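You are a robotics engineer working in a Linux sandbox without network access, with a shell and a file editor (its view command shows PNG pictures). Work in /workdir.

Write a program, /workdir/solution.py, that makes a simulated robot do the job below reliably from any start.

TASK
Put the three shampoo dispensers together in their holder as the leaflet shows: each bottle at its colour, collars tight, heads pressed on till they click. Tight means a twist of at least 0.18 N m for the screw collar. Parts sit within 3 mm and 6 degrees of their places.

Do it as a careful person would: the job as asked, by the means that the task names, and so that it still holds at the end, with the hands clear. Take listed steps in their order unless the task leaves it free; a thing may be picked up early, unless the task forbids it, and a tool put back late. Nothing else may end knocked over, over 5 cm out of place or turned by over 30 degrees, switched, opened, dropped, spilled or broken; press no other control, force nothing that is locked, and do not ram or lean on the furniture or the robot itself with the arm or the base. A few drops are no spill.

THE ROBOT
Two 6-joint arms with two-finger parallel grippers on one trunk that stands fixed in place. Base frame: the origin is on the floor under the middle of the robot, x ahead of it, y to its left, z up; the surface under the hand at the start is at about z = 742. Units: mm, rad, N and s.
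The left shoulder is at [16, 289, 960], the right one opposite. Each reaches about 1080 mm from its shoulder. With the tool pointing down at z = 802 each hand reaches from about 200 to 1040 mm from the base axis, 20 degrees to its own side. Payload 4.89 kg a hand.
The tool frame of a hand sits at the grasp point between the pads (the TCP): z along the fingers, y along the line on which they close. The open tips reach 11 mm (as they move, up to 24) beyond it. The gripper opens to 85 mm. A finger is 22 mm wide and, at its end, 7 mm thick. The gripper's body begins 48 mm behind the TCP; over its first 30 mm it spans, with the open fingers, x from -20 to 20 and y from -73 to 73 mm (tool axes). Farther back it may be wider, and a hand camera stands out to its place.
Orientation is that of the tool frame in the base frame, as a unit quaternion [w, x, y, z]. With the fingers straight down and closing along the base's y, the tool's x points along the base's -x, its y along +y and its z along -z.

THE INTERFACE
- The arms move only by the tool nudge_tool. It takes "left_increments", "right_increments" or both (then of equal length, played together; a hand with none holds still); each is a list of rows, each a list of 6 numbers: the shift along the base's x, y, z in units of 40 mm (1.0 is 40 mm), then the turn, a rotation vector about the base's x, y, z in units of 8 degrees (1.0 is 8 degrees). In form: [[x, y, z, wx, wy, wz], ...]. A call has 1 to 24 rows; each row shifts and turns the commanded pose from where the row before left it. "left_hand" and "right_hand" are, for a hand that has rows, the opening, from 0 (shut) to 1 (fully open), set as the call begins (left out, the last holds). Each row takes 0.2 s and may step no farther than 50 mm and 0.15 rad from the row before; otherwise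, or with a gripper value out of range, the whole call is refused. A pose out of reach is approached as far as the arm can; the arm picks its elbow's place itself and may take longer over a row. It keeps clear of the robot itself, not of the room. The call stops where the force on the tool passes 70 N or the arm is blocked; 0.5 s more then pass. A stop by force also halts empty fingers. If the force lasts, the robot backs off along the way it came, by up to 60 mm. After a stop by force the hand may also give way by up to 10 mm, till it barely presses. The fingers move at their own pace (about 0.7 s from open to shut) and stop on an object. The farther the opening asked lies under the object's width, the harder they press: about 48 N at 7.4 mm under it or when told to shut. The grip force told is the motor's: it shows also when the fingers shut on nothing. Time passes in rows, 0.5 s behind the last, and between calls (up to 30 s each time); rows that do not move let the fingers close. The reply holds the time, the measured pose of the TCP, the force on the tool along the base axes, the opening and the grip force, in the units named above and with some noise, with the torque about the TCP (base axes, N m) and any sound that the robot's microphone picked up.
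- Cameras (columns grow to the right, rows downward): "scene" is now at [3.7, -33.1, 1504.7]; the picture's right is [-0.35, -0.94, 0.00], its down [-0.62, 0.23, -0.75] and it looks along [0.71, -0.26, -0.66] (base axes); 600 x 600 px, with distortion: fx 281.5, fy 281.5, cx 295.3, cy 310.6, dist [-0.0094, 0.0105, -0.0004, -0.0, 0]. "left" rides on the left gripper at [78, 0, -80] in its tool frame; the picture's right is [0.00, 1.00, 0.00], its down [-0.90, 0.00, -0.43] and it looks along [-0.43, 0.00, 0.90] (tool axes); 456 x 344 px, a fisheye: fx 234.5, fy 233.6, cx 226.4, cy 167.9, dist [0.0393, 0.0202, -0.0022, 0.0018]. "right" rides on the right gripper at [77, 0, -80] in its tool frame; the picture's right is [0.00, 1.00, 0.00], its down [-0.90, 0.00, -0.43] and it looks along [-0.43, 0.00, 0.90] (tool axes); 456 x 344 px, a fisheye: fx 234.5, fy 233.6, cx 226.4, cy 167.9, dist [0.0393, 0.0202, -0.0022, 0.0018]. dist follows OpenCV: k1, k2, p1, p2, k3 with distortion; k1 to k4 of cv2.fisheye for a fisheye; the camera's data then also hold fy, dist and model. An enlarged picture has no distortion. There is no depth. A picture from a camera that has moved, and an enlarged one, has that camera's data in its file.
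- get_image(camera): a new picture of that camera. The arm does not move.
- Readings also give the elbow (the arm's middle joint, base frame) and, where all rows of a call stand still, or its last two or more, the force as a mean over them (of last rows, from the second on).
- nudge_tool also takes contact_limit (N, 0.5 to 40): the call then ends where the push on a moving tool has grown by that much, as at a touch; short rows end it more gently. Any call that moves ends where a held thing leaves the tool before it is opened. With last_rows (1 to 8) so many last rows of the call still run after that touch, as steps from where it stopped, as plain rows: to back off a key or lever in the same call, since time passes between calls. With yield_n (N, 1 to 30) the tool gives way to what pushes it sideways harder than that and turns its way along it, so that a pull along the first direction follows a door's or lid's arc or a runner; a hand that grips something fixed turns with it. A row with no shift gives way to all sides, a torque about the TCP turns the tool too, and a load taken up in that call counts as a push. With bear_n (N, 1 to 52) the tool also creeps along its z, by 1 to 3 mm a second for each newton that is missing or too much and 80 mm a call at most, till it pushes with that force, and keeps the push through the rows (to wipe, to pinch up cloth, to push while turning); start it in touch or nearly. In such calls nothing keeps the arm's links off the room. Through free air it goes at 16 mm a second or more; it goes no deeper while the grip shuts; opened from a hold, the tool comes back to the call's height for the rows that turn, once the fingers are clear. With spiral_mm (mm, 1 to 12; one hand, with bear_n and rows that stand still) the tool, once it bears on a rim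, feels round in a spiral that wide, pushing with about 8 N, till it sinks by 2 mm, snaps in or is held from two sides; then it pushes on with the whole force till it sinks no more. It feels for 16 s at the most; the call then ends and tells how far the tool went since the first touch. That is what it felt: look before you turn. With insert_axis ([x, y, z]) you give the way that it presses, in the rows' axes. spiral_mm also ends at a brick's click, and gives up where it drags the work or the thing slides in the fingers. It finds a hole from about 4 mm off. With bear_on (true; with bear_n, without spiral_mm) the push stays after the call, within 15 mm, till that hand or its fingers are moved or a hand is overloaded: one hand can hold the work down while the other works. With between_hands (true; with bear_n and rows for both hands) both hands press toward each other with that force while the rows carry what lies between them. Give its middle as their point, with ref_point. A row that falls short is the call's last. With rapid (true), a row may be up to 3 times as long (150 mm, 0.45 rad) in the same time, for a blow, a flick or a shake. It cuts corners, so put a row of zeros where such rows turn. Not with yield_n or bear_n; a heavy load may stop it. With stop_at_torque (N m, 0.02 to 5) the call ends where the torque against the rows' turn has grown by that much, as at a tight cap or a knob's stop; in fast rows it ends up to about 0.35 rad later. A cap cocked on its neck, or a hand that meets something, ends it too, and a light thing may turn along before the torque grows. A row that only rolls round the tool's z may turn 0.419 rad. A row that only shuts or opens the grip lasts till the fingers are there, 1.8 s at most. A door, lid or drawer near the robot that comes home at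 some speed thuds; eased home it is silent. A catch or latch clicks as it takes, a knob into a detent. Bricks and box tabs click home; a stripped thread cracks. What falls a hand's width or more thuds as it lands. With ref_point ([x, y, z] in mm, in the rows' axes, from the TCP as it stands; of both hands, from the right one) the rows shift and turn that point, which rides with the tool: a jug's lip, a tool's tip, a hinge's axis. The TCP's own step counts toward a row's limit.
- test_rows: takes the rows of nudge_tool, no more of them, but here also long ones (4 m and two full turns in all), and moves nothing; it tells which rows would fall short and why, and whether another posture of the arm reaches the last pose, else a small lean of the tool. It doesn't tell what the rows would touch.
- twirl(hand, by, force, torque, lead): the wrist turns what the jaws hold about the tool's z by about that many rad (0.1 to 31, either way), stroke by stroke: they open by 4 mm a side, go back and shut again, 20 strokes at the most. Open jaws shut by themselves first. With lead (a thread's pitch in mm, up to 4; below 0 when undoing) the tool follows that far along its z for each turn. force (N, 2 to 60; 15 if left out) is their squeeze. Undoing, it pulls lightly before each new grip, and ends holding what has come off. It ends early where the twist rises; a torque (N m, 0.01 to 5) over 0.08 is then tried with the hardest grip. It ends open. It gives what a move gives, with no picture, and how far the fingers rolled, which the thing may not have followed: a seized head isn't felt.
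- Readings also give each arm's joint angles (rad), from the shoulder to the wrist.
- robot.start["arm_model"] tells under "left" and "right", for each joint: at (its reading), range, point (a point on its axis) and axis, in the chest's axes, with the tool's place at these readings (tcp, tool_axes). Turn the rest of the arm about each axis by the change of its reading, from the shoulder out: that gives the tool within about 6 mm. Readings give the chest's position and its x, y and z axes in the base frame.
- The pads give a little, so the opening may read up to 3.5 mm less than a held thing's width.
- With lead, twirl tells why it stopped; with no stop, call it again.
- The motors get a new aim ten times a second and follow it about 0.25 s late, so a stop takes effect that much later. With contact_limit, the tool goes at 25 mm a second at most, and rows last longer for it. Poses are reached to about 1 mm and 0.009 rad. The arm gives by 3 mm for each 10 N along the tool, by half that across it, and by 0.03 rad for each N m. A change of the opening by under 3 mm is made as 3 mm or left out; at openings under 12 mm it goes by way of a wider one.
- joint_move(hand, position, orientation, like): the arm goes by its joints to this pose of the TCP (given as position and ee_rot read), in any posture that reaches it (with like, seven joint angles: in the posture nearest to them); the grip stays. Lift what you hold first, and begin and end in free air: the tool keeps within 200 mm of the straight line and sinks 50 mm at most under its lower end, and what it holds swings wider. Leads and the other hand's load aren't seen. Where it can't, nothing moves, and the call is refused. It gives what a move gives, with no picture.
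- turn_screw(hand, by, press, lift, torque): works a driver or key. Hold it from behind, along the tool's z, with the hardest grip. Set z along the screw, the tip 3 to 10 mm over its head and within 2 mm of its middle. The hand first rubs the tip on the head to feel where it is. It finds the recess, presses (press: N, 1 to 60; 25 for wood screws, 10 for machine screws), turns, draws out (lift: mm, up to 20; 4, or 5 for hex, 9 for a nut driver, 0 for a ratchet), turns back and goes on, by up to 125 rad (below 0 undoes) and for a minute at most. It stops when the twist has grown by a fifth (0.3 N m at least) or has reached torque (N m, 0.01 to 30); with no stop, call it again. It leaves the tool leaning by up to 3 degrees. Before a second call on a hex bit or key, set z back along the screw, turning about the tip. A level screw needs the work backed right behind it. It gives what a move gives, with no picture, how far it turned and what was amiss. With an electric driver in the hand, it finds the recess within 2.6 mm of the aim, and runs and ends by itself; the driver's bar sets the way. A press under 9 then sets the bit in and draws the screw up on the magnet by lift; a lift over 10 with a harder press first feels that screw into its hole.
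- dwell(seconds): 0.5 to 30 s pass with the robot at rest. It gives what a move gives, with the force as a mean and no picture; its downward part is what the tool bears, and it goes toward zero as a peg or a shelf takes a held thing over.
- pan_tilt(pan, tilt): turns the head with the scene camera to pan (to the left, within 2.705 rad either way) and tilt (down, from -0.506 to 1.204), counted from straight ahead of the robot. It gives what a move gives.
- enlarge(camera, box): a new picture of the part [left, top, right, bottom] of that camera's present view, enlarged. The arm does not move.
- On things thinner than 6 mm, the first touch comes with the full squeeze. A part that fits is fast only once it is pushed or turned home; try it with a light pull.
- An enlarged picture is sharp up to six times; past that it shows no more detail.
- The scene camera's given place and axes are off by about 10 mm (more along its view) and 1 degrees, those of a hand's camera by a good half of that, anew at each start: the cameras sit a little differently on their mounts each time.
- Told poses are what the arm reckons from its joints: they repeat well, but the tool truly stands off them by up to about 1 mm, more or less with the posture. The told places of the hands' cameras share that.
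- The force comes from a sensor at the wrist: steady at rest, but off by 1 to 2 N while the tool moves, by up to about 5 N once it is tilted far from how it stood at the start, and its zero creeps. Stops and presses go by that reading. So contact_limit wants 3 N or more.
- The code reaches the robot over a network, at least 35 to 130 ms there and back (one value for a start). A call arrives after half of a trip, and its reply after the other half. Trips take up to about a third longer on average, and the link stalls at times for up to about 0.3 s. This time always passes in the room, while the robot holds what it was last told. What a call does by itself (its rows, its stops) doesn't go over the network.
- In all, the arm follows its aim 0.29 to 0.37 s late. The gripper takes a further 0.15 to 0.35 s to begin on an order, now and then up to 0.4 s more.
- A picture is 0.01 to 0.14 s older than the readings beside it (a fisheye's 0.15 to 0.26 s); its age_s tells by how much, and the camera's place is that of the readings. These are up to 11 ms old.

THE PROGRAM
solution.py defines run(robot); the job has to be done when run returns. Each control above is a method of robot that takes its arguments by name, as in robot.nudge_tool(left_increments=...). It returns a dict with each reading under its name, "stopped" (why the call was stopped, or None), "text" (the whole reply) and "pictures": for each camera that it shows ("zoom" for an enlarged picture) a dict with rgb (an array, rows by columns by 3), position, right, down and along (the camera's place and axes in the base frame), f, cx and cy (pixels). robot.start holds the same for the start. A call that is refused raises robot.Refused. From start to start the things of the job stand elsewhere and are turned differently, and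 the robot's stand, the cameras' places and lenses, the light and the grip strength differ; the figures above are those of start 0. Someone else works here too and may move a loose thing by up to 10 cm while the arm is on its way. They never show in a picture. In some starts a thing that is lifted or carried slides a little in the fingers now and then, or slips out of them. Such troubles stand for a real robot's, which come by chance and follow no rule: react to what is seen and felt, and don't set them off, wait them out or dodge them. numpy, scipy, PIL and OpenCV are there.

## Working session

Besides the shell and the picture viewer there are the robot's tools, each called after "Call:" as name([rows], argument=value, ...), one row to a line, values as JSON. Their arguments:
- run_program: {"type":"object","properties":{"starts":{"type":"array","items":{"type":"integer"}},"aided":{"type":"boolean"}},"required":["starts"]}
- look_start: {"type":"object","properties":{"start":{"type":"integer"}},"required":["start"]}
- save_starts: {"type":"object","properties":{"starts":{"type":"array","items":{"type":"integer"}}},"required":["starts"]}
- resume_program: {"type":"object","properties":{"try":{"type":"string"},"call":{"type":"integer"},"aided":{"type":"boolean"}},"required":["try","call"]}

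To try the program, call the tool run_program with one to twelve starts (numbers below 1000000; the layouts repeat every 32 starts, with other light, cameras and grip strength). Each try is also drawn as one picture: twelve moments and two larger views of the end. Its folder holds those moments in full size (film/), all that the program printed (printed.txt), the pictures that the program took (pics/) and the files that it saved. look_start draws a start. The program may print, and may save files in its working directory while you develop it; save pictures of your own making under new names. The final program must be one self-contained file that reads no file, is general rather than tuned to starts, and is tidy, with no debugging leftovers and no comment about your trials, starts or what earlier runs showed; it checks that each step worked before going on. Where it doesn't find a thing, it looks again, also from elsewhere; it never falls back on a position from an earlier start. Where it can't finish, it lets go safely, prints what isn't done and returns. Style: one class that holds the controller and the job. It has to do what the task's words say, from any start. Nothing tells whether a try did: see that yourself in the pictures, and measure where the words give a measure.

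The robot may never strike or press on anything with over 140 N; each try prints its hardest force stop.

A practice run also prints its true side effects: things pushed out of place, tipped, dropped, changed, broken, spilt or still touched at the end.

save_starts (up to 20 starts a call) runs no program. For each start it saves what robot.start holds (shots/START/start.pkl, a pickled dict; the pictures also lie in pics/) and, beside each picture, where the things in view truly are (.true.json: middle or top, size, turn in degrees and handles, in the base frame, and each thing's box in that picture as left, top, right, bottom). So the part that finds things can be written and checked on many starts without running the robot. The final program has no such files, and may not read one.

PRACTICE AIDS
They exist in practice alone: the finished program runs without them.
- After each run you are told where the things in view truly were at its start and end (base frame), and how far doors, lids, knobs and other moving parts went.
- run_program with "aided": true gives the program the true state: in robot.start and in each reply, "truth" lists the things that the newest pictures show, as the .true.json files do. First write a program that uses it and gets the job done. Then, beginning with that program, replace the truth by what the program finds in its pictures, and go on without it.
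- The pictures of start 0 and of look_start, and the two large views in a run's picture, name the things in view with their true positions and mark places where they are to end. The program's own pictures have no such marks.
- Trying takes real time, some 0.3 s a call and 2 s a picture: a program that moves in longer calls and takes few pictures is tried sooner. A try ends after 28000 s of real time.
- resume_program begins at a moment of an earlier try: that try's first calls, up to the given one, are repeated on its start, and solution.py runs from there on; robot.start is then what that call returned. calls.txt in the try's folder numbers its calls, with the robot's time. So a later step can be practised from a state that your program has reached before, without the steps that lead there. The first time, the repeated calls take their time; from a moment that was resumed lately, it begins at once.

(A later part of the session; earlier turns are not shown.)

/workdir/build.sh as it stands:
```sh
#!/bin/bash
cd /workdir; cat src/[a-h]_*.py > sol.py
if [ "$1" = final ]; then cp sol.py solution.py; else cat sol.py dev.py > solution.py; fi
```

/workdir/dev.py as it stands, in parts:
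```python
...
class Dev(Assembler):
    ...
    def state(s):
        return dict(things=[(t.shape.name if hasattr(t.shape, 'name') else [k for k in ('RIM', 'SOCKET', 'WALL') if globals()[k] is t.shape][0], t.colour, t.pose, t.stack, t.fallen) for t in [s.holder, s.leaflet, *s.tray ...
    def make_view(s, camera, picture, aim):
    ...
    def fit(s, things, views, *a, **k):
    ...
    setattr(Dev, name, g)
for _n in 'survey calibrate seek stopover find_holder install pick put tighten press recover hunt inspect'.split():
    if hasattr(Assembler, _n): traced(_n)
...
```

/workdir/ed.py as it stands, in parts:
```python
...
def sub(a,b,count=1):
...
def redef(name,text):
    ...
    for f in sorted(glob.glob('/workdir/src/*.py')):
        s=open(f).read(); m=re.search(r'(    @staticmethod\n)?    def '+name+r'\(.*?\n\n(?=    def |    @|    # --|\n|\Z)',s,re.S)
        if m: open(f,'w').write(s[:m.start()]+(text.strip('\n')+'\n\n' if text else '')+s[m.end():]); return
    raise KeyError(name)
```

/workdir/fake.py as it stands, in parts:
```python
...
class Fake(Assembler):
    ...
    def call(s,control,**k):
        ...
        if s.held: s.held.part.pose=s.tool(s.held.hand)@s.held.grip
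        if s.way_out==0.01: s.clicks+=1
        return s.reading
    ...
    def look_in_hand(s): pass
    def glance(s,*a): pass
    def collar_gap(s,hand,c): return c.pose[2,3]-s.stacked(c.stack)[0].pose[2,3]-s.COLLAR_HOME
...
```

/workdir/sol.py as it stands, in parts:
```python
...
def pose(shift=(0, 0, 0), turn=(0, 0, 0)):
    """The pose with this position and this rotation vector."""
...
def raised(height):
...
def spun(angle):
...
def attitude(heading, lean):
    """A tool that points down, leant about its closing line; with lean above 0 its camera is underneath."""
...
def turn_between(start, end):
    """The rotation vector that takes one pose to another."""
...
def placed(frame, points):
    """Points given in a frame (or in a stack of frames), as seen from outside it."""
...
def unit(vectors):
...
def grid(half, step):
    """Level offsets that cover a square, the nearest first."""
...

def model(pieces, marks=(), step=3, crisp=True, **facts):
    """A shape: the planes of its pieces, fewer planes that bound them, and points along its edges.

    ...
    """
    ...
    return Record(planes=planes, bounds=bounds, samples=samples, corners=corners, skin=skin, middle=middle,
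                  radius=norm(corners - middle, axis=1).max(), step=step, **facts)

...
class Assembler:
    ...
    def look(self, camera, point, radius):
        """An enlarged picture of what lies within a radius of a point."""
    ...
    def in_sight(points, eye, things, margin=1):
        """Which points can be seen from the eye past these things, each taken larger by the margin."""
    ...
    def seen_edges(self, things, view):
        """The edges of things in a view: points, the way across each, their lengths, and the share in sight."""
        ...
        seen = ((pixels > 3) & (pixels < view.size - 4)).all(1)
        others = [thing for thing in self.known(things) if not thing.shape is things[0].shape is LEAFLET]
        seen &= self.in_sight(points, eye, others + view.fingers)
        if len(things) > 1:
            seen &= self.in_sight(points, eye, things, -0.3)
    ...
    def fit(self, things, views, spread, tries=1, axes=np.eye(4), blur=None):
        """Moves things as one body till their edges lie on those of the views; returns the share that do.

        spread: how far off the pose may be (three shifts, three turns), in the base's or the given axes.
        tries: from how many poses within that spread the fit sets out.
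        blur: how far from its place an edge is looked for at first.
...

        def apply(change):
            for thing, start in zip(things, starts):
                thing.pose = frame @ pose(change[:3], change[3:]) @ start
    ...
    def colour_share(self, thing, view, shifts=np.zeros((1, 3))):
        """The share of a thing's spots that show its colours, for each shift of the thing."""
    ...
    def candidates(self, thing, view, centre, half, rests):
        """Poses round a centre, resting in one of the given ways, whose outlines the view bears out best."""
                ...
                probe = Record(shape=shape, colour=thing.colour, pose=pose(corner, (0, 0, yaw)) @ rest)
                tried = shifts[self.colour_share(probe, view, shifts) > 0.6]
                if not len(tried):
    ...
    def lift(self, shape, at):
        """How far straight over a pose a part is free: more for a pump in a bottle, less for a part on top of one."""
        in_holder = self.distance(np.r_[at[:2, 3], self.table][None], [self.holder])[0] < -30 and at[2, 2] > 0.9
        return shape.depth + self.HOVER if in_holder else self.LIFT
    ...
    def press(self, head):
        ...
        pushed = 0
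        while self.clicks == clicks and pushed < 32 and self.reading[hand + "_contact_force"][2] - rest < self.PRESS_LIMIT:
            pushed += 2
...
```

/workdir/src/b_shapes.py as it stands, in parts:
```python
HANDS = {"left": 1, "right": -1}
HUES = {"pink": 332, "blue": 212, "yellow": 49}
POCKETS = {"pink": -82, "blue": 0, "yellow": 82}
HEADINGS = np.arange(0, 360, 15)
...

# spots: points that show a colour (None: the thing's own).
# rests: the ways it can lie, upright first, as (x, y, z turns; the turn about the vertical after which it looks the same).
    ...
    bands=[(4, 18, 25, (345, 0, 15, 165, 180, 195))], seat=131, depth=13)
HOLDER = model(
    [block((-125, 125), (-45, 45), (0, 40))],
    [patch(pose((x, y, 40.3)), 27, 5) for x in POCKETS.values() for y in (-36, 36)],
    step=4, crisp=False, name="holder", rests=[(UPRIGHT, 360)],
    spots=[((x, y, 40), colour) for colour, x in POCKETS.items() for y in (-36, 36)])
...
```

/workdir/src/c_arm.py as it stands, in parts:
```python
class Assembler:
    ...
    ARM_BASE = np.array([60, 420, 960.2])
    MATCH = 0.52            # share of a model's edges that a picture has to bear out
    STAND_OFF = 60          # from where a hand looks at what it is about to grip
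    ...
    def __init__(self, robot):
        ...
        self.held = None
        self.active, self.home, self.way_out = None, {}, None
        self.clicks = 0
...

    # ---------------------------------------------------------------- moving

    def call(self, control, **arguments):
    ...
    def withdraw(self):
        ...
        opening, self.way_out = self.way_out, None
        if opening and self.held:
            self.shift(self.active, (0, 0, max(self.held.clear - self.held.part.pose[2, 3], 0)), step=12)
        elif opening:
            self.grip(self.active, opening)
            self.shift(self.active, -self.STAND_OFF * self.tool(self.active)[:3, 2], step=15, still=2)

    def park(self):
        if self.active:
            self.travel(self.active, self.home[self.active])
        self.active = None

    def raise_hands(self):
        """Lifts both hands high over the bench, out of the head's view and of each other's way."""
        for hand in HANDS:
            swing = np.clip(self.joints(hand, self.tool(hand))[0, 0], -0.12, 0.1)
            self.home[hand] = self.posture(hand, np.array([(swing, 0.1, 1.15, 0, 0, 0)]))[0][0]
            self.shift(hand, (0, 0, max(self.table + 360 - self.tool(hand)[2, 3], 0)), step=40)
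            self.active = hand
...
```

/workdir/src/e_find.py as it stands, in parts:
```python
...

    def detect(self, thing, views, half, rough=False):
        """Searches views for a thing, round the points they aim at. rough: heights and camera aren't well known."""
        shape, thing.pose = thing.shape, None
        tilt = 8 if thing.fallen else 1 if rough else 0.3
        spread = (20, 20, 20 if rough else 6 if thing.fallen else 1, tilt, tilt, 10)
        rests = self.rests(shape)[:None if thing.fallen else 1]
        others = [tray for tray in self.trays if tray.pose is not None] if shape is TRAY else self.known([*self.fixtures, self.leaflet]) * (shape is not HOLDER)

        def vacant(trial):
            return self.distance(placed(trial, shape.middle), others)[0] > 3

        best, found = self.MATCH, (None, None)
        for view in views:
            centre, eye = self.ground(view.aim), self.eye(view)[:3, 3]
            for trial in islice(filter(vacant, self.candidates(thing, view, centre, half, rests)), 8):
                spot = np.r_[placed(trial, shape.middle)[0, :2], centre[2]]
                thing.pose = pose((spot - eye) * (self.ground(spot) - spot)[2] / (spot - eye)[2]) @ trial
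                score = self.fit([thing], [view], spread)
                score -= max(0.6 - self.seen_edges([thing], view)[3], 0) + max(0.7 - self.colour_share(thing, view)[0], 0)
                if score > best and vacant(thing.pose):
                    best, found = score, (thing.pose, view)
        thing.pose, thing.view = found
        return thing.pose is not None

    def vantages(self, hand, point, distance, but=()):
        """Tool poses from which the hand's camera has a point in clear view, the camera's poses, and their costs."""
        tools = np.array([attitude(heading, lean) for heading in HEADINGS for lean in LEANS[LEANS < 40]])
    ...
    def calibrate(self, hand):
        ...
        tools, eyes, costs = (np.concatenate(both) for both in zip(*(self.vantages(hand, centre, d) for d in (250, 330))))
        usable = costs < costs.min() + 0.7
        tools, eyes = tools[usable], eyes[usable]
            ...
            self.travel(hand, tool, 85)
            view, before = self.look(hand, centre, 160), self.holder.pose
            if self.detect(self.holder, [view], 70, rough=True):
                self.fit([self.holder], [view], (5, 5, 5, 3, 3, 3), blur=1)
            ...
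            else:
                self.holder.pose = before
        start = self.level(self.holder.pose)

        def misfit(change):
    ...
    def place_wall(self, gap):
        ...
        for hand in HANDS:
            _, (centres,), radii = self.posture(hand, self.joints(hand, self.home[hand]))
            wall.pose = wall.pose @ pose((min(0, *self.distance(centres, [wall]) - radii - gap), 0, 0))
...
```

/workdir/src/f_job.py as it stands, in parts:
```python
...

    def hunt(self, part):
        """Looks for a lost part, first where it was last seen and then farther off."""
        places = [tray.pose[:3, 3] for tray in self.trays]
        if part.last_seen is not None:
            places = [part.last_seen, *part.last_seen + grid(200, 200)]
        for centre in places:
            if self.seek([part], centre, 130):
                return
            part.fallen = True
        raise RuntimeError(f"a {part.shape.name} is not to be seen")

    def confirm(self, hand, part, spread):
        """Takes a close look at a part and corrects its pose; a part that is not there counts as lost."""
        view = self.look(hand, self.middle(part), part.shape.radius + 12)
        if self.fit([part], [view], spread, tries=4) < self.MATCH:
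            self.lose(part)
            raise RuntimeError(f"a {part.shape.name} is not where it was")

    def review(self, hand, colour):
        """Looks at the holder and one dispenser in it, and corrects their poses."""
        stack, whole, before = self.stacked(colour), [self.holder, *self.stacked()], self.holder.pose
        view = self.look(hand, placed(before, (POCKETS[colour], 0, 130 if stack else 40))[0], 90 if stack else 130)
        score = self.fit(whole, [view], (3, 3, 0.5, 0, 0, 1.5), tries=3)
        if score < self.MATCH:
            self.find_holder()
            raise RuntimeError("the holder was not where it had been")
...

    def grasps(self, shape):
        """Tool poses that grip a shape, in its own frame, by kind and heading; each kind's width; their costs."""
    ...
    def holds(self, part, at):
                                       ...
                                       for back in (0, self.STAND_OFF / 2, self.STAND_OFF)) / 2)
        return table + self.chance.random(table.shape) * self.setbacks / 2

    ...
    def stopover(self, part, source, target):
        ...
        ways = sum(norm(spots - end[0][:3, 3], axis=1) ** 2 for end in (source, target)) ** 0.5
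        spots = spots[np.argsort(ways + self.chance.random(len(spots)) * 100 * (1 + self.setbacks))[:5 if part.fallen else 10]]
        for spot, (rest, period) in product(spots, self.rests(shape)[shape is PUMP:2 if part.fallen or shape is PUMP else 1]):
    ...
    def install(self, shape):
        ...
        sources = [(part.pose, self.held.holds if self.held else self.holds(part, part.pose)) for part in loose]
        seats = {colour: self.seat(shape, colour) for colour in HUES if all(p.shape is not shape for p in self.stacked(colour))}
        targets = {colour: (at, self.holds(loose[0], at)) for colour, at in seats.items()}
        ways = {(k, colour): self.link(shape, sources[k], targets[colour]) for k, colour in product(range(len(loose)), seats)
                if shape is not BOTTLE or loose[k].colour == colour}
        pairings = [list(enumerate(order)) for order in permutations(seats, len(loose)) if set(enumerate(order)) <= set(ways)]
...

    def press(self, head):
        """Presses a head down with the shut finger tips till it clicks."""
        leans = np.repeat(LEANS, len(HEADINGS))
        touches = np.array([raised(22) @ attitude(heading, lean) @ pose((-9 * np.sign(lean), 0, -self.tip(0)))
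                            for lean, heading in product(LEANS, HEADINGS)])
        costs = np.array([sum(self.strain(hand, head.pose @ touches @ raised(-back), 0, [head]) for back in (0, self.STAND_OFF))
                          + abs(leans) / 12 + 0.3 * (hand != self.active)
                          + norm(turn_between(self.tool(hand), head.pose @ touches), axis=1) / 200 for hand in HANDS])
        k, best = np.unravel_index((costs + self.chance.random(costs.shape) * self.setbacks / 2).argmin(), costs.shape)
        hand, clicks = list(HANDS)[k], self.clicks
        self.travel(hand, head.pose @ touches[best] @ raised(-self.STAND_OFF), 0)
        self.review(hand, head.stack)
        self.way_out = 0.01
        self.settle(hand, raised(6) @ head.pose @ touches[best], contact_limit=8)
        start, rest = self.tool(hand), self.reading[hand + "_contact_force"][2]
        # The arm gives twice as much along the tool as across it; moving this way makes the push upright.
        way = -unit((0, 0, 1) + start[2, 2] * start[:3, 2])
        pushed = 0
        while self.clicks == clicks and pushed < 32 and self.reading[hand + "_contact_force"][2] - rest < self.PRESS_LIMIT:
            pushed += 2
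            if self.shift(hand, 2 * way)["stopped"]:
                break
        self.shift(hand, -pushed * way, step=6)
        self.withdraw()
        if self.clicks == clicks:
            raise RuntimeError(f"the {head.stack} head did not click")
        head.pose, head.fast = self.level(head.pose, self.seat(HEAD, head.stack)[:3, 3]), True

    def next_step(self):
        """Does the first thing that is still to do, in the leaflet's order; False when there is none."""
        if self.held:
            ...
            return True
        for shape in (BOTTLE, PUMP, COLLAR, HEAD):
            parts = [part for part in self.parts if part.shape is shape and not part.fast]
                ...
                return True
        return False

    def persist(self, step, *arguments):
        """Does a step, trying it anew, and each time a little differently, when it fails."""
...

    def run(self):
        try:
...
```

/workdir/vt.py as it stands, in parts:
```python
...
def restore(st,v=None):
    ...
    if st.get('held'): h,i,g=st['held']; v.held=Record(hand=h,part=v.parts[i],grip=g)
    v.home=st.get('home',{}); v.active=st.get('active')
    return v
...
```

```bash
cd /workdir; export OMP_NUM_THREADS=1 OPENBLAS_NUM_THREADS=1; cat > t2.py <<'E'
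from ed import *
sub("self.distance(np.r_[at[:2, 3], self.table][None], [self.holder])[0] < -30","self.distance(np.r_[at[:2, 3], self.table + 20][None], [self.holder])[0] < -15")
sub("""    MATCH = 0.52 ""","""    PARKED = np.array([(0, 0.1, 0.45, 0, 0, 0)])
    MATCH = 0.52 """)
sub("self.active, self.home, self.way_out = None, {}, None","self.active, self.way_out = None, None")
redef('park','''
    def park(self):
        """Lifts the working hand high over the bench, out of the head's view and of the other hand's way."""
        if self.active:
            self.travel(self.active, self.posture(self.active, self.PARKED)[0][0])
        self.active = None
''')
redef('raise_hands','''
    def raise_hands(self):
        for self.active in HANDS:
            self.shift(self.active, (0, 0, max(self.table + 360 - self.tool(self.active)[2, 3], 0)), step=40)
            self.park()
''')
sub("self.posture(hand, self.joints(hand, self.home[hand]))","self.posture(hand, self.PARKED)")
sub("pushed < 32","pushed < 60")
E
python t2.py; sed -i 's/ home=s.home,//' dev.py; sed -i "s/v.home=st.get('home',{}); //" vt.py; tail -5 src/c_arm.py; ./build.sh; time python fake.py
```

```text
    def raise_hands(self):
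        for self.active in HANDS:
            self.shift(self.active, (0, 0, max(self.table + 360 - self.tool(self.active)[2, 3], 0)), step=40)
            self.park()

0 ok 547s cpu10 Br0 Br0 Br0 Pr0 Pr0 Pr0 Cr0 Tr0/330 Cr0 Tr0/315 Cr-12 Tr0/330 Hr12 Hr25 Hr0
1 ok 572s cpu10 Br25 Br35n Br45n Pl35 Pl25 Pl12 Cl-25 Tl25/120 Cl12 Tl12/165 Cl0 Tl0/330 Hl25 Hl12 Hl0
2 ok 580s cpu20 Br0 Br0 Br0 Pr0 Pr12 Pr0 Cr-12 Tr0/315 Cr-25 Tr0/330 Cr0 Tr0/330 Hr12 RELAY Hl12 Hl25 RELAY Hl0 Hl35
3 ok 583s cpu9 Br0 Br12 Br0 Pr0 Pr25 Pr12 Cr12 Tr0/315 Cl35 Tl0/330 Cl25 Tl35/75 Hl35 Hl25 Hl12
4 ok 580s cpu15 Br0 Br0 Br0 Pr12 Pr0 Pr0 Cr-12 Tr0/330 Cr-25 Tr0/315 Cr0 Tr0/315 Hr12 RELAY Hl12 Hl25 Hl35
5 ok 609s cpu10 Bl12 Bl12 Bl12 Pl55 Pr25 Pr12 Cr12 Tr25/150 Cr25 Tr35/60 Cr0 Tr0/330 Hr25 Hr45 Hr0
6 ok 557s cpu11 Br0 Br0 Br12 Pr-25 Pr-12 Pr12 Cr-25 Tr0/315 Cl35 Tl0/330 Cl0 Tl0/330 Hl25 Hl0 Hl0
7 ok 562s cpu10 Br12 Br0 Br0 Pr12 Pr12 Pr25 Cl12 Tl0/330 Cl12 Tl35/150 Cl0 Tl0/330 Hl25 Hl-12 Hl0
8 ok 565s cpu10 Br0 Br12 Br0 Pr25 Pr12 Pr12 Cl0 Tl0/330 Cl12 Tl25/150 Cl0 Tl0/315 Hl12 Hl0 Hl0
9 ok 545s cpu10 Bl12 Bl0 Bl0 Pl-25 Pl25 Pl35 Cl0 Tl0/315 Cl12 Tl0/330 Cr0 Tr0/330 Hl0 Hl0 Hl0
10 ok 591s cpu11 Br-25n Br12 Br0 Pl12 Pl12 Pl25 Cl-25 Tl25/105 Cl12 Tl25/150 Cl0 Tl0/315 Hl25 Hl12 Hl12
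11 ok 583s cpu10 Bl12 Bl12 Bl12 Pr12 Pr25 Pr25 Cr-25 Tr25/105 Cr12 Tr25/150 Cr12 Tr0/330 Hr12 Hr25 Hr12
12 ok 563s cpu11 Br0 Br0 Br-12 Pr12 Pr12 Pr25 Cl0 Tl0/315 Cl12 Tl25/135 Cl-12 Tl12/195 Hl12 Hl12 Hl0
13 ok 574s cpu10 Br0 Br25 Br0 Pr25 Pr-25 Pr12 Cl25 Tl0/330 Cl-12 Tl0/315 Cl0 Tl0/330 Hl12 Hl0 Hl0
14 ok 588s cpu9 Bl12 Bl12 Bl0 Pr12 Pr25 Pr35 Cr25 Tr45/105 Cr12 Tr25/135 Cr12 Tr25/165 Hr-25 Hr25 Hr12
15 ok 636s cpu10 Br-25n Br12 Br0 Pl25 Pl25 Pl35 Cl-35 Tl35/75 Cl-25 Tl25/120 Cl-12 Tl35/150 Hl25 Hl35 Hl12
16 ok 600s cpu14 Bl12 Bl12 Bl0 Pr0 Pr12 Pr25 Cr-25 Tr25/120 Cr-12 Tr12/165 Cr0 Tr0/330 Hl12 Hl25 RELAY Hr0 Hr0
17 ok 599s cpu11 Br0 Br-35n Br-12 Pr-25 Pr35 Pr12 Cl12 Tl0/330 Cl12 Tl25/135 Cl25 Tl35/75 Hl35 Hl25 Hl12
18 ok 558s cpu10 Br0 Br0 Br0 Pr-12 Pr-25 Pr0 Cr12 Tr0/330 Cr-25 Tr0/330 Cl0 Tl0/330 Hl25 Hl12 Hl0
19 ok 545s cpu10 Bl0 Bl0 Bl12 Pl55 Pr12 Pr0 Cr12 Tr25/135 Cr0 Tr0/330 Cr0 Tr0/315 Hr12 Hr0 Hr0
20 ok 542s cpu10 Bl0 Bl-12 Bl0 Pl55 Pr12 Pr12 Cr0 Tr0/330 Cr12 Tr0/315 Cr0 Tr0/330 Hr12 Hr0 Hr0
21 ok 567s cpu10 Br0 Br12 Br0 Pr25 Pr-12 Pr0 Cr-25 Tr0/315 Cl0 Tl0/315 Cl-12 Tl12/150 Hl35 Hl12 Hl0
22 ok 592s cpu16 Bl0 Bl0 Bl0 Pl45 STANDIN RELAY Pr-45 Pr12 Pr35 Cr12 Tr25/135 Cr0 Tr0/315 Cr0 Tr0/330 Hr-12 Hr0 Hr0
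23 ok 566s cpu10 Br0 Br12 Br-12n Pr-25 Pr12 Pr35 Cl12 Tl0/330 Cl12 Tl12/165 Cl0 Tl0/315 Hl12 Hl12 Hl0
24 ok 583s cpu10 Br12 Br-12 Br0 Pl12 Pl25 Pl25 Cl25 Tl35/105 Cl12 Tl25/150 Cl-12 Tl0/330 Hl12 Hl25 Hl12
25 ok 605s cpu11 Br0 Br25 Br0 Pl12 Pl12 Pl35 Cl25 Tl25/75 Cl-12 Tl12/150 Cl0 Tl0/315 Hl35 Hl12 Hl0
26 ok 761s cpu14 Bl25 Bl25 Bl25 STANDIN RELAY Pr25 Pr55 Pr35 Pr25 Cr25 Tr45/105 Cr45 Tr45/30 Cr12 Tr45/150 Hr35 Hl45 Hr25
27 ok 553s cpu13 Br0 Br0 Br0 Pr0 Pr0 Pr0 Cr0 Tr0/330 Cr0 Tr0/315 Cr-12 Tr0/330 Hr25 Hr0 Hr-12
28 ok 551s cpu10 Br0 Br12 Br0 Pr-12 Pr0 Pr12 Cr0 Tr0/330 Cr12 Tr0/330 Cl25 Tl35/135 Hl25 Hl35 Hl25
29 ok 595s cpu10 Br12 Br0 Br0 Pl12 Pl25 Pl35 Cl25 Tl35/90 Cl-25 Tl25/135 Cl-12 Tl12/180 Hl25 Hl35 Hl-12
30 ok 558s cpu10 Bl12 Bl12 Bl12 Pr0 Pr-25 Pr-12 Cr12 Tr35/150 Cr12 Tr0/315 Cr0 Tr0/330 Hr12 Hr12 Hr0
31 ok 596s cpu10 Bl12 Bl12 Bl12 Pr12 Pr25 Pr35 Cr-35 Tr35/90 Cr-25 Tr35/135 Cr12 Tr12/180 Hr25 Hr35 Hr12
real	3m0.496s
user	5m52.037s
sys	0m2.159s
```

```bash
cd /workdir; export OMP_NUM_THREADS=1 OPENBLAS_NUM_THREADS=1; cat > t2.py <<'E'
from ed import *
sub("step=3, crisp=True, **facts):","step=3, crisp=True, shown=0.6, **facts):")
sub("step=step, **facts)","step=step, shown=shown, **facts)")
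sub("step=4, crisp=False, name","step=4, crisp=False, shown=0.45, name")
sub("# spots: points that show a colour (None: the thing's own).","# spots: points that show a colour (None: the thing's own); shown: the share of them that has to be seen.")
sub("view, shifts) > 0.6]","view, shifts) > shape.shown]")
sub("""        others = [thing for thing in self.known(things) if not thing.shape is things[0].shape is LEAFLET]
        seen &= self.in_sight(points, eye, others + view.fingers)
""","""        seen &= self.in_sight(points, eye, self.known(things) + view.fingers)
""")
sub("""        apply(change)
        return score""","""        apply(change * (score > self.MATCH))
        return score""")
sub("""returns the share that do.

""","""returns the share that do.

        Where that is too small for a match, the things stay where they were.
""")
sub('''    @staticmethod
    def level(''','''    @staticmethod
    def carry(things, to):
        """Moves things as one body, so that the first comes to a pose."""
        for thing in things[1:]:
            thing.pose = to @ inv(things[0].pose) @ thing.pose
        things[0].pose = to

    @staticmethod
    def level(''')
redef('detect','''
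    def detect(self, thing, views, half, rough=False):
        """Searches views for a thing, round the points they aim at. rough: heights and camera aren't well known."""
        shape, whole = thing.shape, [thing] + self.stacked() * (thing is self.holder)
        tilt = 8 if thing.fallen else 1 if rough else 0.3
        spread = (20, 20, 20 if rough else 6 if thing.fallen else 1, tilt, tilt, 10)
        rests = self.rests(shape)[:None if thing.fallen else 1]
        rivals = self.trays if shape is TRAY else [] if shape is HOLDER else [self.holder, *self.parts]
        rivals = [other for other in rivals if other is not thing and other.pose is not None]

        def vacant(trial):
            return self.distance(placed(trial, shape.middle), rivals)[0] > 3

        best, found = self.MATCH, thing.pose
        for view in views:
            centre, eye = self.ground(view.aim), self.eye(view)[:3, 3]
            for trial in islice(filter(vacant, self.candidates(thing, view, centre, half, rests)), 8):
                spot = np.r_[placed(trial, shape.middle)[0, :2], centre[2]]
                self.carry(whole, pose((spot - eye) * (self.ground(spot) - spot)[2] / (spot - eye)[2]) @ trial)
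                score = self.fit(whole, [view], spread) - max(0.6 - self.seen_edges(whole, view)[3], 0)
                score -= max(shape.shown + 0.1 - self.colour_share(thing, view)[0], 0)
                if score > best and vacant(thing.pose):
                    best, found, thing.view = score, thing.pose, view
        self.carry(whole, found)
        return best > self.MATCH
''')
redef('vantages','''
    def vantages(self, hand, point, distance):
        """Tool poses from which the hand's camera has a point in clear view, the camera's poses, and their costs."""
        tools = np.array([attitude(heading, lean) for heading in HEADINGS for lean in LEANS[LEANS < 40]])
        tools[:, :3, 3] = point - placed(tools @ self.mount[hand], np.array([0, -0.1 * distance, distance]))[:, 0]
        eyes, costs = tools @ self.mount[hand], self.strain(hand, tools, 85, laden=self.carries(hand))
        costs[tools[:, 2, 3] < self.table + (340 if self.carries(hand) else 205)] = np.inf
        around = point + grid(distance / 8, distance / 8) + (0, 0, 25)
        for k in np.flatnonzero(np.isfinite(costs) & (self.leaflet.pose is not None)):
            costs[k] += 6 * np.mean(~self.in_sight(around, eyes[k, :3, 3], [self.leaflet]))
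        return tools, eyes, self.varied(costs)

    def views(self, point, reach, count):
        """Pictures of what lies within reach of a point, taken from above by the hands, each from another side."""
        stations = []
        for _ in range(count):
            choices = []
            for hand in HANDS:
                tools, eyes, costs = self.vantages(hand, point, max(1.4 * reach, 460 if self.carries(hand) else 330))
                costs += 3 * (1 + eyes[:, 2, 2]) + self.effort(hand, tools)
                for station in stations:
                    costs += 2 * np.exp(-norm(eyes[:, :3, 3] - station, axis=1) / 120)
                choices.append((costs.min(), hand, tools[costs.argmin()]))
            cost, hand, tool = min(choices)
            if np.isfinite(cost):
                self.travel(hand, tool, 85)
                stations.append((tool @ self.mount[hand])[:3, 3])
                yield self.look(hand, point, reach)
''')
redef('seek','''
    def seek(self, thing, centre, half, looks=2, rough=False):
        """Looks with the hands for a thing round a centre."""
        views = self.views(self.ground(centre) + thing.shape.middle, half + thing.shape.radius, looks)
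        return any(self.detect(thing, [view], half, rough) for view in views)
''')
sub('''    # ---------------------------------------------------------------- moving
''','''    def effort(self, hand, tools):
        """A small cost for changing hands and for turning the tool far."""
        return 0.3 * (hand != self.active) + norm(turn_between(self.tool(hand), tools), axis=1) / 250

    def varied(self, costs):
        """Costs with some chance added after setbacks, so that a step is not tried the same way again."""
        return costs + self.chance.random(costs.shape) * self.setbacks / 2

    # ---------------------------------------------------------------- moving
''')
sub("return table + self.chance.random(table.shape) * self.setbacks / 2","return self.varied(table)")
sub("np.argsort(ways + self.chance.random(len(spots)) * 100 * (1 + self.setbacks))","np.argsort(self.varied(ways / 200 + self.chance.random(len(spots)) / 2))")
sub("""            view, before = self.look(hand, centre, 160), self.holder.pose
""","""            view = self.look(hand, centre, 160)
""")
sub("""            else:
                self.holder.pose = before
""","")
sub("usable = costs < costs.min() + 0.7","usable = costs < costs.min() + 0.7 + self.setbacks / 4")
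redef('survey','''
    def find_bench(self):
        """Finds about where the holder and the leaflet stand."""
        ahead = placed(spun(np.degrees(self.robot.start["head pan, tilt"][0])), (830, 0, self.table))[0]
        if not any(self.spot(self.holder, centre, 200) or self.seek(self.holder, centre, 200, 1, rough=True)
                   for centre in ahead + grid(220, 220)[[0, 1, 4, 0, 2, 3]]):
            raise RuntimeError("the holder is not to be seen")
        if not any(self.spot(self.leaflet, centre, 160) for centre in placed(self.holder.pose, grid(120, 120) + (0, 260, 0))):
            raise RuntimeError("the leaflet is not to be seen")
        self.place_wall(30)

    def find_parts(self):
        """Takes a closer look at the leaflet, and finds the trays in front of it and the parts on them."""
        if self.seek(self.leaflet, self.middle(self.leaflet), 60):
            self.place_wall(5)
        for tray, side in zip(self.trays, (-1, 1)):
            if not any(self.seek(tray, centre, 90) for centre in placed(self.leaflet.pose, grid(130, 130) + (300 * side, -280, 0))):
                raise RuntimeError("a tray is not to be seen")
        self.fixtures += [self.new(RIM, at=tray.pose) for tray in self.trays]
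        for part in self.parts:
            if self.detect(part, [tray.view for tray in self.trays], 200) and part.shape is PUMP:
                self.fixtures.append(self.new(SOCKET, at=part.pose))
''')
redef('hunt','''
    def hunt(self, part):
        """Looks for a lost part, first where it was last seen and then farther off."""
        places = [tray.pose[:3, 3] for tray in self.trays] * 2
        if part.last_seen is not None:
            places = [part.last_seen, *part.last_seen + grid(200, 200)]
        for centre in places:
            for view in self.views(self.ground(centre) + (0, 0, 50), 130 + part.shape.radius, 2):
                if self.at_seat(part, view) or self.detect(part, [view], 130):
                    return
            part.fallen = True
        raise RuntimeError(f"a {part.shape.name} is not to be seen")

    def at_seat(self, part, view):
        """Whether a lost part shows at one of the seats that wait for it."""
        for colour, seat in self.seats(part).items():
            part.pose = seat
            if self.fit([part], [view], (0.7, 0.7, 4 if part.shape is HEAD else 0.5, 0, 0, 3), tries=4) > self.MATCH + 0.15:
                part.stack, part.fallen, part.fast = colour, False, part.shape is BOTTLE or part.shape is PUMP
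                return True
        part.pose = None
        return False
''')
redef('review','''
    def dispenser_shows(self, colour, view):
        """Whether a view shows the holder and one dispenser in it as they should be; corrects their poses."""
        stack = self.stacked(colour)
        return self.fit([self.holder, *self.stacked()], [view], (3, 3, 0.5, 0, 0, 1.5), tries=3) > self.MATCH and (
            not stack or self.fit(stack, [view], (1, 1, 0.1, 0, 0, 2), blur=0.8) > self.MATCH)

    def review(self, hand, colour):
        """Takes a close look at a dispenser or its pocket before or while working on it."""
        height, reach = (130, 90) if self.stacked(colour) else (40, 130)
        view = self.look(hand, placed(self.holder.pose, (POCKETS[colour], 0, height))[0], reach)
        if not self.dispenser_shows(colour, view):
            self.seek(self.holder, self.holder.pose[:3, 3], 120, looks=3)
            if self.stacked(colour):
                self.inspect(colour)
            raise RuntimeError(f"the {colour} dispenser's place did not look as expected")
        return view
''')
redef('find_holder','''
    def inspect(self, colour):
        """Looks a dispenser over from above; its top part counts as lost if no view shows it there."""
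        top = self.stacked(colour)[-1]
        if not any(self.dispenser_shows(colour, view) and self.fit([top], [view], (0.5, 0.5, 1, 0, 0, 5), tries=4) > self.MATCH
                   for view in self.views(self.middle(top), 90, 4)):
            self.lose(top)
''')
sub('''    def grasps(self, shape):''','''    def seats(self, part):
        """The seats that wait for a part, by colour."""
        rank = [shape is part.shape for shape in ORDER].index(True)
        return {colour: self.seat(part.shape, colour) for colour in HUES
                if len(self.stacked(colour)) == rank and (rank or part.colour == colour)}

    def grasps(self, shape):''')
sub('''HOLDER = model(''','''ORDER = BOTTLE, PUMP, COLLAR, HEAD
HOLDER = model(''')
sub("for shape in (BOTTLE, PUMP, COLLAR, HEAD):","for shape in ORDER:")
sub("""        seats = {colour: self.seat(shape, colour) for colour in HUES if all(p.shape is not shape for p in self.stacked(colour))}
""","""        seats = {colour: at for part in loose for colour, at in self.seats(part).items()}
""")
sub("""for k, colour in product(range(len(loose)), seats)
                if shape is not BOTTLE or loose[k].colour == colour}""","""for k, part in enumerate(loose) for colour in self.seats(part)}""")
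redef('press','''
    def press(self, head):
        """Presses a head down with the shut finger tips till it clicks."""
        leans = np.repeat(LEANS, len(HEADINGS))
        touches = np.array([raised(22) @ attitude(heading, lean) @ pose((-9 * np.sign(lean), 0, -self.tip(0)))
                            for lean, heading in product(LEANS, HEADINGS)])
        costs = np.array([sum(self.strain(hand, head.pose @ touches @ raised(-back), 0, [head]) for back in (0, self.STAND_OFF))
                          + abs(leans) / 12 + self.effort(hand, head.pose @ touches) for hand in HANDS])
        k, best = np.unravel_index(self.varied(costs).argmin(), costs.shape)
        hand, colour, clicks = list(HANDS)[k], head.stack, self.clicks
        self.travel(hand, head.pose @ touches[best] @ raised(-self.STAND_OFF), 0)
        self.review(hand, colour)
        self.way_out = 0
        self.settle(hand, raised(5) @ head.pose @ touches[best], contact_limit=8)
        # The arm gives twice as much along the tool as across it; moving this way makes the push upright.
        way = -unit((0, 0, 1) + self.tool(hand)[2, 2] * self.tool(hand)[:3, 2])
        pushed, limit = 0, self.reading[hand + "_contact_force"][2] + self.PRESS_LIMIT
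        while self.clicks == clicks and pushed < 60 and self.reading[hand + "_contact_force"][2] < limit:
            pushed += 2
            if self.shift(hand, 2 * way)["stopped"] or (head.pose @ touches[best] - self.tool(hand))[2, 3] > HEAD.depth:
                break
        self.shift(hand, -pushed * way, step=6)
        self.withdraw()
        self.confirm(hand, head, (0.7, 0.7, 4, 0, 0, 3))
        head.fast = head.pose[2, 3] - self.seat(HEAD, colour)[2, 3] < (2 if self.clicks == clicks else 8)
        if not head.fast:
            raise RuntimeError(f"the {colour} head did not click")
''')
sub("""        if opening and self.held:
""","""        if opening is None:
            return
        if self.held:
""")
sub("        elif opening:\n","        else:\n")
sub('''        return False

    def persist''','''        for colour in HUES:
            self.inspect(colour)
        return not all(part.fast for part in self.parts)

    def persist''')
sub('''in the leaflet's order; False when there is none."""''','''in the leaflet's order, and at last checks all; False when done."""''')
s=open('src/f_job.py').read()
s=s[:s.index('    def run(self):')]+'''    def let_go(self):
        """Sets down what is still in the hand, and takes the hands clear."""
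        if self.held and self.setbacks < 4:
            here = self.held.part.pose, self.held.holds
            self.put(self.stopover(self.held.part, here, here).end, None)
        elif self.held:
            self.shift(self.held.hand, (0, 0, self.table - self.held.part.pose[2, 3]), contact_limit=4)
            self.held, self.way_out = None, self.held.width + 12
        self.park()

    def report(self):
        """Prints what is not done."""
        for colour in HUES:
            done = [part for part in self.stacked(colour) if part.fast]
            if len(done) < len(ORDER):
                print(f"Not done on the {colour} dispenser: {', '.join(shape.name for shape in ORDER[len(done):])}.")
            elif norm(turn_between(self.seat(HEAD, colour), done[-1].pose)) > 6:
                print(f"Not done: the {colour} spout does not point to the front.")

    def run(self):
        try:
            self.persist(self.raise_hands)
            self.persist(self.find_bench)
            for hand in sorted(HANDS, key=lambda hand: hand != self.active):
                self.persist(self.calibrate, hand)
            self.persist(self.find_parts)
            for _ in range(50):
                if not self.persist(self.next_step):
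                    break
        except RuntimeError as trouble:
            print(f"Giving up: {trouble}.")
        try:
            self.persist(self.let_go)
        except RuntimeError as trouble:
            print(f"The hands stay where they are: {trouble}.")
        self.report()


def run(robot):
    Assembler(robot).run()
'''
open('src/f_job.py','w').write(s)
E
python t2.py; sed -i "s/'survey calibrate seek/'find_bench find_parts let_go calibrate seek/" dev.py; sed -i 's/s.way_out==0.01: s.clicks+=1/s.way_out==0: s.clicks+=1/; s/def glance(s,\*a): pass/def glance(s,*a): pass\n    def inspect(s,c): next(s.views(s.middle(s.stacked(c)[-1]),90,1))\n    def look(s,*a): pass/' fake.py; ./build.sh; python fake.py 1 2 17 26
```

```text
1 ok 578s cpu10 Br25 Br35n Br45n Pl35 Pl25 Pl12 Cl-25 Tl25/120 Cl12 Tl12/165 Cl0 Tl0/330 Hl25 Hl12 Hl0
2 ok 591s cpu20 Br0 Br0 Br0 Pr0 Pr12 Pr0 Cr-12 Tr0/315 Cr-25 Tr0/330 Cr0 Tr0/330 Hr12 RELAY Hl12 Hl25 RELAY Hl0 Hl45
17 ok 606s cpu11 Br0 Br-35n Br-12 Pr-25 Pr35 Pr12 Cl12 Tl0/330 Cl12 Tl25/135 Cl25 Tl35/75 Hl35 Hl25 Hl12
26 ok 769s cpu14 Bl25 Bl25 Bl25 STANDIN RELAY Pr25 Pr55 Pr35 Pr25 Cr25 Tr45/105 Cr45 Tr45/30 Cr12 Tr45/150 Hr35 Hl45 Hr25
```

```bash
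cd /workdir; for s in 5 9 15 26; do echo == $s; grep -B2 -A1 -h '~ . 1 \[ *-*0\. *-*0\. *-*0\. *-*0\. *-*0\. *-2\. *\]' runs/018_start$s/log.txt | awk '{ if ($1=="--") {printf "\n"; next}; match($0,/T \[[^]]*\]/); t=substr($0,RSTART,RLENGTH); n=split(t,a,","); gsub(/[] ]/,"",a[n]); printf "%s%s ", ($0~/_hand/?"g":""), a[n]}'; echo; done; W=170 ./lg 18 9 175 215
```

```text
== 5
g-0.01 g-0.01 0.01 0.3 0.42 g0.02 
== 9
g0.02 g0.02 0.02 0.04 0.44 g0.01 
== 15

== 26

 175 318 ~ r 2 [-0.8 -0.2 -0.6 0.2 0 0] p [817.9 190.2 889.4] F [-0.3 1.3 -0.7] T [-0.07, -0.07, -0.04] w 48.4 g 0.0 
 176 319 ~ r 1 [0 0 0 0 0 0] _hand=33 p [817.3 190 889.2] F [-0.4 1.2 -0.2] T [-0.08, 0.05, -0.01] w 35.6 g 18.7 
 177 322 ~ r 13 [-4.6 5.8 -0.7 0 0 -90] stop_at_torque=0.35 p [812.8 196 888.8] F [-2.3 -0.5 2] T [0.12, -0.01, 0.07] w 35.6 g 18.8 
 178 324 ~ r 1 [0 0 0 0 0 0] _hand=48 p [812.9 195.6 888] F [-0.7 0.1 0.7] T [0.03, -0.04, 0.01] w 48.4 g 0.1 
 179 326 ~ r 7 [4.6 -5.4 0.7 0 0 89.6] rapid=1 p [817.2 190 889.1] F [-0.5 1.4 -0.2] T [-0.14, -0.04, -0.02] w 48.4 g 0.1 
 180 326 fit holder 8 [180] 0.75 share 0.11 moved [0.6 0 0.1] [0 0 0] [806.8 113.4 752.9] yaw -98.2 tilt 0.0 ERR [0.8 -0.6 -0.1] true yaw -98.0 tilt 0
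 180 326 fit bottle 3 [180] 0.81 share 0.26 moved [-0 0 -0] [0 0 -0.1] [818.4 195.2 804.9] yaw 79.2 tilt 0.0 ERR [0.4 0.2 -0.1] true yaw -100.0 tilt 0
 180 326 fit bottle 1 [180] 0.91 share 0.26 moved [0 -0.1 0] [0 -0 -0] [818.4 195.2 805] yaw 79.2 tilt 0.0 ERR [0.4 0.2 -0] true yaw -100.0 tilt 0
 180 326 fit collar 1 [180] 0.74 share 0.79 moved [-0 0 -0] [0 0 -0] [818.4 195.2 869.3] yaw 5.5 tilt 0.0 ERR [0.4 0.2 -0.7] true yaw -175.0 tilt 0
 181 328 ~ r 2 [0.6 0.1 -0.1 0.1 -0.4 0.7] p [818.2 190.3 888.5] F [0 1.4 -0.2] T [-0.11, -0.01, -0.02] w 48.4 g 0.0 
 182 329 ~ r 1 [0 0 0 0 0 0] _hand=33 p [818.2 190.4 888.5] F [-0.2 1.1 0.1] T [-0.09, -0.09, -0.04] w 35.6 g 19.3 
 183 332 ~ r 13 [-4.5 5 -0.7 0 0 -90] stop_at_torque=0.35 p [813.3 195.4 887.7] F [-1.2 0.2 2.6] T [0.01, -0.08, 0.04] w 35.6 g 19.3 
 184 334 ~ r 1 [0 0 0 0 0 0] _hand=48 p [813.3 195.3 887.6] F [-0.9 0.2 0.8] T [0.02, -0.11, 0.01] w 48.4 g 0.1 
 185 336 ~ r 7 [5 -5.3 0.7 0 0 89.9] rapid=1 p [818.4 189.7 888.1] F [-0.6 1.6 -0.2] T [-0.13, -0.06, -0.03] w 48.4 g 0.0 
 186 336 fit holder 8 [186] 0.78 share 0.14 moved [-0.4 -0.1 -0.3] [0 0 -0] [806.4 113.3 752.6] yaw -98.2 tilt 0.0 ERR [0.4 -0.7 -0.4] true yaw -98.0 tilt 0
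 186 336 fit bottle 3 [186] 0.78 share 0.21 moved [0 0.1 -0] [0 0 -0.1] [818.1 195.1 804.7] yaw 79.0 tilt 0.0 ERR [0.1 0.1 -0.3] true yaw -100.0 tilt 0
 186 336 fit bottle 1 [186] 0.86 share 0.21 moved [-0 -0.1 0] [-0 0 0] [818.1 195.1 804.7] yaw 79.1 tilt 0.0 ERR [0.1 0.1 -0.3] true yaw -100.0 tilt 0
 186 336 fit collar 1 [186] 0.72 share 0.79 moved [-0 0 -0] [0 0 -0] [818 195.1 868.3] yaw 5.4 tilt 0.0 ERR [0 0.1 -0.7] true yaw 95.0 tilt 0
 187 338 ~ r 2 [-1 0.3 -0.2 -0.1 0.1 -0.1] p [817.4 190.5 887.2] F [0 1.1 0.1] T [-0.09, -0.02, -0.01] w 48.4 g 0.0 
 188 340 ~ r 1 [0 0 0 0 0 0] _hand=33 p [817.4 190.5 887.2] F [0.3 1 0.1] T [-0.05, 0.01, 0.01] w 35.6 g 18.3 
 189 343 ~ r 13 [-3.9 5.2 -0.7 0 0 -90] stop_at_torque=0.35 p [814 195.5 886.4] F [-0.7 -0.1 0.2] T [0.06, -0.07, 0.04] w 35.6 g 18.6 
 190 344 ~ r 1 [0 0 0 0 0 0] _hand=48 p [814 195.5 886.4] F [-0.7 0.3 0.3] T [0.02, -0.05, -0.01] w 48.4 g 0.0 
 191 346 ~ r 7 [3.6 -4.5 0.7 0 0 89.6] rapid=1 p [816.7 191.1 887.3] F [-0.8 1.1 -0] T [-0.03, -0.03, -0.01] w 48.0 g 0.1 
 192 346 fit holder 8 [192] 0.75 share 0.10 moved [-0.1 0.4 0.2] [0 -0 0.1] [806.3 113.7 752.8] yaw -98.1 tilt 0.0 ERR [0.3 -0.3 -0.2] true yaw -98.0 tilt 0
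 192 346 fit bottle 3 [192] 0.82 share 0.24 moved [-0 0 0] [-0 -0 0.2] [817.8 195.5 804.9] yaw 79.4 tilt 0.0 ERR [-0.2 0.5 -0.1] true yaw -100.0 tilt 0
 192 346 fit bottle 1 [192] 0.94 share 0.24 moved [0 -0.2 0] [0 -0 0] [817.8 195.3 804.9] yaw 79.4 tilt 0.0 ERR [-0.2 0.3 -0.1] true yaw -100.0 tilt 0
 192 346 fit collar 1 [192] 0.74 share 0.84 moved [-0 0 0.1] [0 0 0] [817.8 195.3 867.9] yaw 5.7 tilt 0.0 ERR [-0.2 0.3 -0.1] true yaw 6.0 tilt 0
 193 348 ~ r 2 [0.4 -0.9 0.3 -0 0.1 0.2] p [817.9 190.2 887.1] F [-0.4 0.8 -0.1] T [-0.04, -0.06, -0.02] w 48.0 g 0.0 
 194 350 ~ r 1 [0 0 0 0 0 0] _hand=33 p [817.8 190.2 887.1] F [-0.2 1 -0.1] T [-0.08, -0.03, 0.0] w 35.6 g 19.2 
 195 353 ~ r 13 [-5.1 5.1 -0.7 0 0 -90] stop_at_torque=0.35 p [812.8 195.3 886.3] F [-1 0.1 2.2] T [0.11, -0.11, 0.05] w 35.6 g 19.4 
 196 355 ~ r 1 [0 0 0 0 0 0] _hand=48 p [812.8 195.2 885.3] F [-0.9 0.1 0.9] T [0.08, -0.1, 0.01] w 48.4 g 0.0 
 197 357 ~ r 7 [5.1 -4.9 0.7 0 0 89.7] rapid=1 p [817.5 190.4 886] F [-0.8 1.4 -0.4] T [-0.11, -0.07, -0.05] w 48.4 g 0.1 
 198 357 fit holder 8 [198] 0.72 share 0.11 moved [-0 0.1 0] [0 0 -0.1] [806.3 113.9 752.8] yaw -98.2 tilt 0.0 ERR [0.3 -0.1 -0.2] true yaw -98.0 tilt 0
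 198 357 fit bottle 3 [198] 0.78 share 0.22 moved [-0 0.1 -0] [0 0 -0.1] [817.9 195.5 805] yaw 79.3 tilt 0.0 ERR [-0.1 0.5 -0] true yaw -100.0 tilt 0
 198 357 fit bottle 1 [198] 0.91 share 0.22 moved [-0 -0 0] [-0 -0 0] [817.9 195.5 805] yaw 79.3 tilt 0.0 ERR [-0.1 0.5 -0] true yaw -100.0 tilt 0
 198 357 fit collar 1 [198] 0.72 share 0.84 moved [-0 0 -0] [0 -0 -0] [817.9 195.5 867.1] yaw 5.6 tilt 0.0 ERR [-0.1 0.5 0.1] true yaw -85.0 tilt 0
 199 359 ~ r 2 [-0.3 -0 0.8 0 -0.2 0.5] p [817.5 190.6 887] F [-0.2 1.3 -0.7] T [-0.08, -0.04, -0.03] w 48.4 g 0.1 
 200 360 ~ r 1 [0 0 0 0 0 0] _hand=33 p [817.5 190.6 886.9] F [-0.3 1.1 -0.3] T [-0.08, -0.02, -0.02] w 35.6 g 18.6 
 201 364 ~ r 13 [-4.5 5.3 -0.7 0 0 -90] stop_at_torque=0.35 p [813 195.8 886.4] F [-0.7 -0.5 2] T [0.13, -0.08, 0.1] w 35.6 g 19.1 
 202 365 ~ r 1 [0 0 0 0 0 0] _hand=48 p [812.9 195.7 885.9] F [-1 -0.5 0.6] T [0.1, -0.13, 0.05] w 48.4 g 0.1 
 203 367 ~ r 7 [4.7 -5.2 0.7 0 0 89.8] rapid=1 p [817.6 190.8 886.1] F [-0.7 1.5 -0.4] T [-0.1, 0.01, -0.01] w 48.4 g 0.0 
 204 367 fit holder 8 [204] 0.74 share 0.11 moved [0 -0.1 0] [0 0 -0] [806.3 113.8 752.9] yaw -98.2 tilt 0.0 ERR [0.3 -0.2 -0.1] true yaw -98.0 tilt 0
 204 367 fit bottle 3 [204] 0.78 share 0.22 moved [0 0 -0] [0 0 -0.4] [818 195.4 805] yaw 78.9 tilt 0.0 ERR [0 0.4 -0] true yaw -100.0 tilt 0
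 204 367 fit bottle 1 [204] 0.93 share 0.22 moved [-0.1 -0.1 0] [0 -0 0.2] [818 195.3 805] yaw 79.0 tilt 0.0 ERR [-0 0.3 -0] true yaw -100.0 tilt 0
 204 367 fit collar 1 [204] 0.73 share 0.85 moved [-0 0 0] [-0 -0 -0] [817.9 195.3 866.4] yaw 5.2 tilt 0.0 ERR [-0.1 0.3 -0.6] true yaw -174.0 tilt 0
 205 369 ~ r 2 [-0.3 -0.6 -0.1 0.1 0.1 0.2] p [817.6 189.7 886.3] F [-0.4 1.6 -0.3] T [-0.13, -0.05, -0.03] w 48.4 g 0.1 
 206 370 ~ r 1 [0 0 0 0 0 0] _hand=33 p [817.6 189.8 886.2] F [-0.2 1.6 -0.3] T [-0.08, -0.04, -0.01] w 36.0 g 19.6 
 207 374 ~ r 13 [-5.2 5.9 -0.7 0 0 -90] stop_at_torque=0.35 p [812 195.8 885.6] F [-0.1 -0.2 2.6] T [0.13, -0.08, 0.1] w 36.0 g 18.6 
 208 375 ~ r 1 [0 0 0 0 0 0] _hand=48 p [812.2 195.7 884.5] F [-0.6 -0.2 0.9] T [0.15, -0.1, 0.04] w 48.4 g 0.1 
 209 377 ~ r 7 [5.4 -6.1 0.8 0 0 90] rapid=1 p [817.2 189.9 885.6] F [-0.6 1.2 -0.2] T [-0.05, -0.08, -0.03] w 48.4 g 0.1 
 210 377 fit holder 8 [210] 0.71 share 0.11 moved [0.3 -0.1 -0] [0 0 0] [806.7 113.7 752.8] yaw -98.2 tilt 0.0 ERR [0.7 -0.3 -0.2] true yaw -98.0 tilt 0
 210 377 fit bottle 3 [210] 0.77 share 0.21 moved [0 0.1 -0] [0 0 -0.1] [818.3 195.3 804.9] yaw 78.9 tilt 0.0 ERR [0.3 0.3 -0.1] true yaw -100.0 tilt 0
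 210 377 fit bottle 1 [210] 0.93 share 0.21 moved [-0.1 -0.3 0] [0 -0 0.2] [818.2 195.1 804.9] yaw 79.1 tilt 0.0 ERR [0.2 0.1 -0.1] true yaw -100.0 tilt 0
 210 377 fit collar 1 [210] 0.71 share 0.86 moved [-0 0 0.2] [-0 -0 -0] [818.2 195.1 865.8] yaw 5.1 tilt 0.0 ERR [0.2 0.1 -0.2] true yaw 96.0 tilt 0
 211 379 ~ r 2 [0.4 0.1 -0.2 -0 0.2 -0.4] p [818.2 189.9 885.3] F [-0.2 0.9 0] T [-0.07, -0.02, 0.0] w 48.4 g 0.1 
 212 381 ~ r 1 [0 0 0 0 0 0] _hand=33 p [818.2 189.9 885.5] F [-0 0.8 -0.1] T [-0.01, -0.04, 0.0] w 36.0 g 18.4 
 213 384 ~ r 13 [-5.1 5.2 -0.7 0 0 -90] stop_at_torque=0.35 p [812.6 195.2 884.7] F [-0.9 0.8 3.2] T [0.13, -0.05, 0.07] w 36.0 g 19.0 
 214 385 ~ r 1 [0 0 0 0 0 0] _hand=48 p [812.7 194.8 883.6] F [-0.8 0.4 1.1] T [0.05, -0.06, 0.0] w 48.4 g 0.0 
 215 387 ~ r 7 [5.8 -5.3 0.7 0 0 89.9] rapid=1 p [818.3 189.3 884.6] F [-0.5 1.4 -0.1] T [-0.18, 0.01, -0.01] w 48.4 g 0.1 
```

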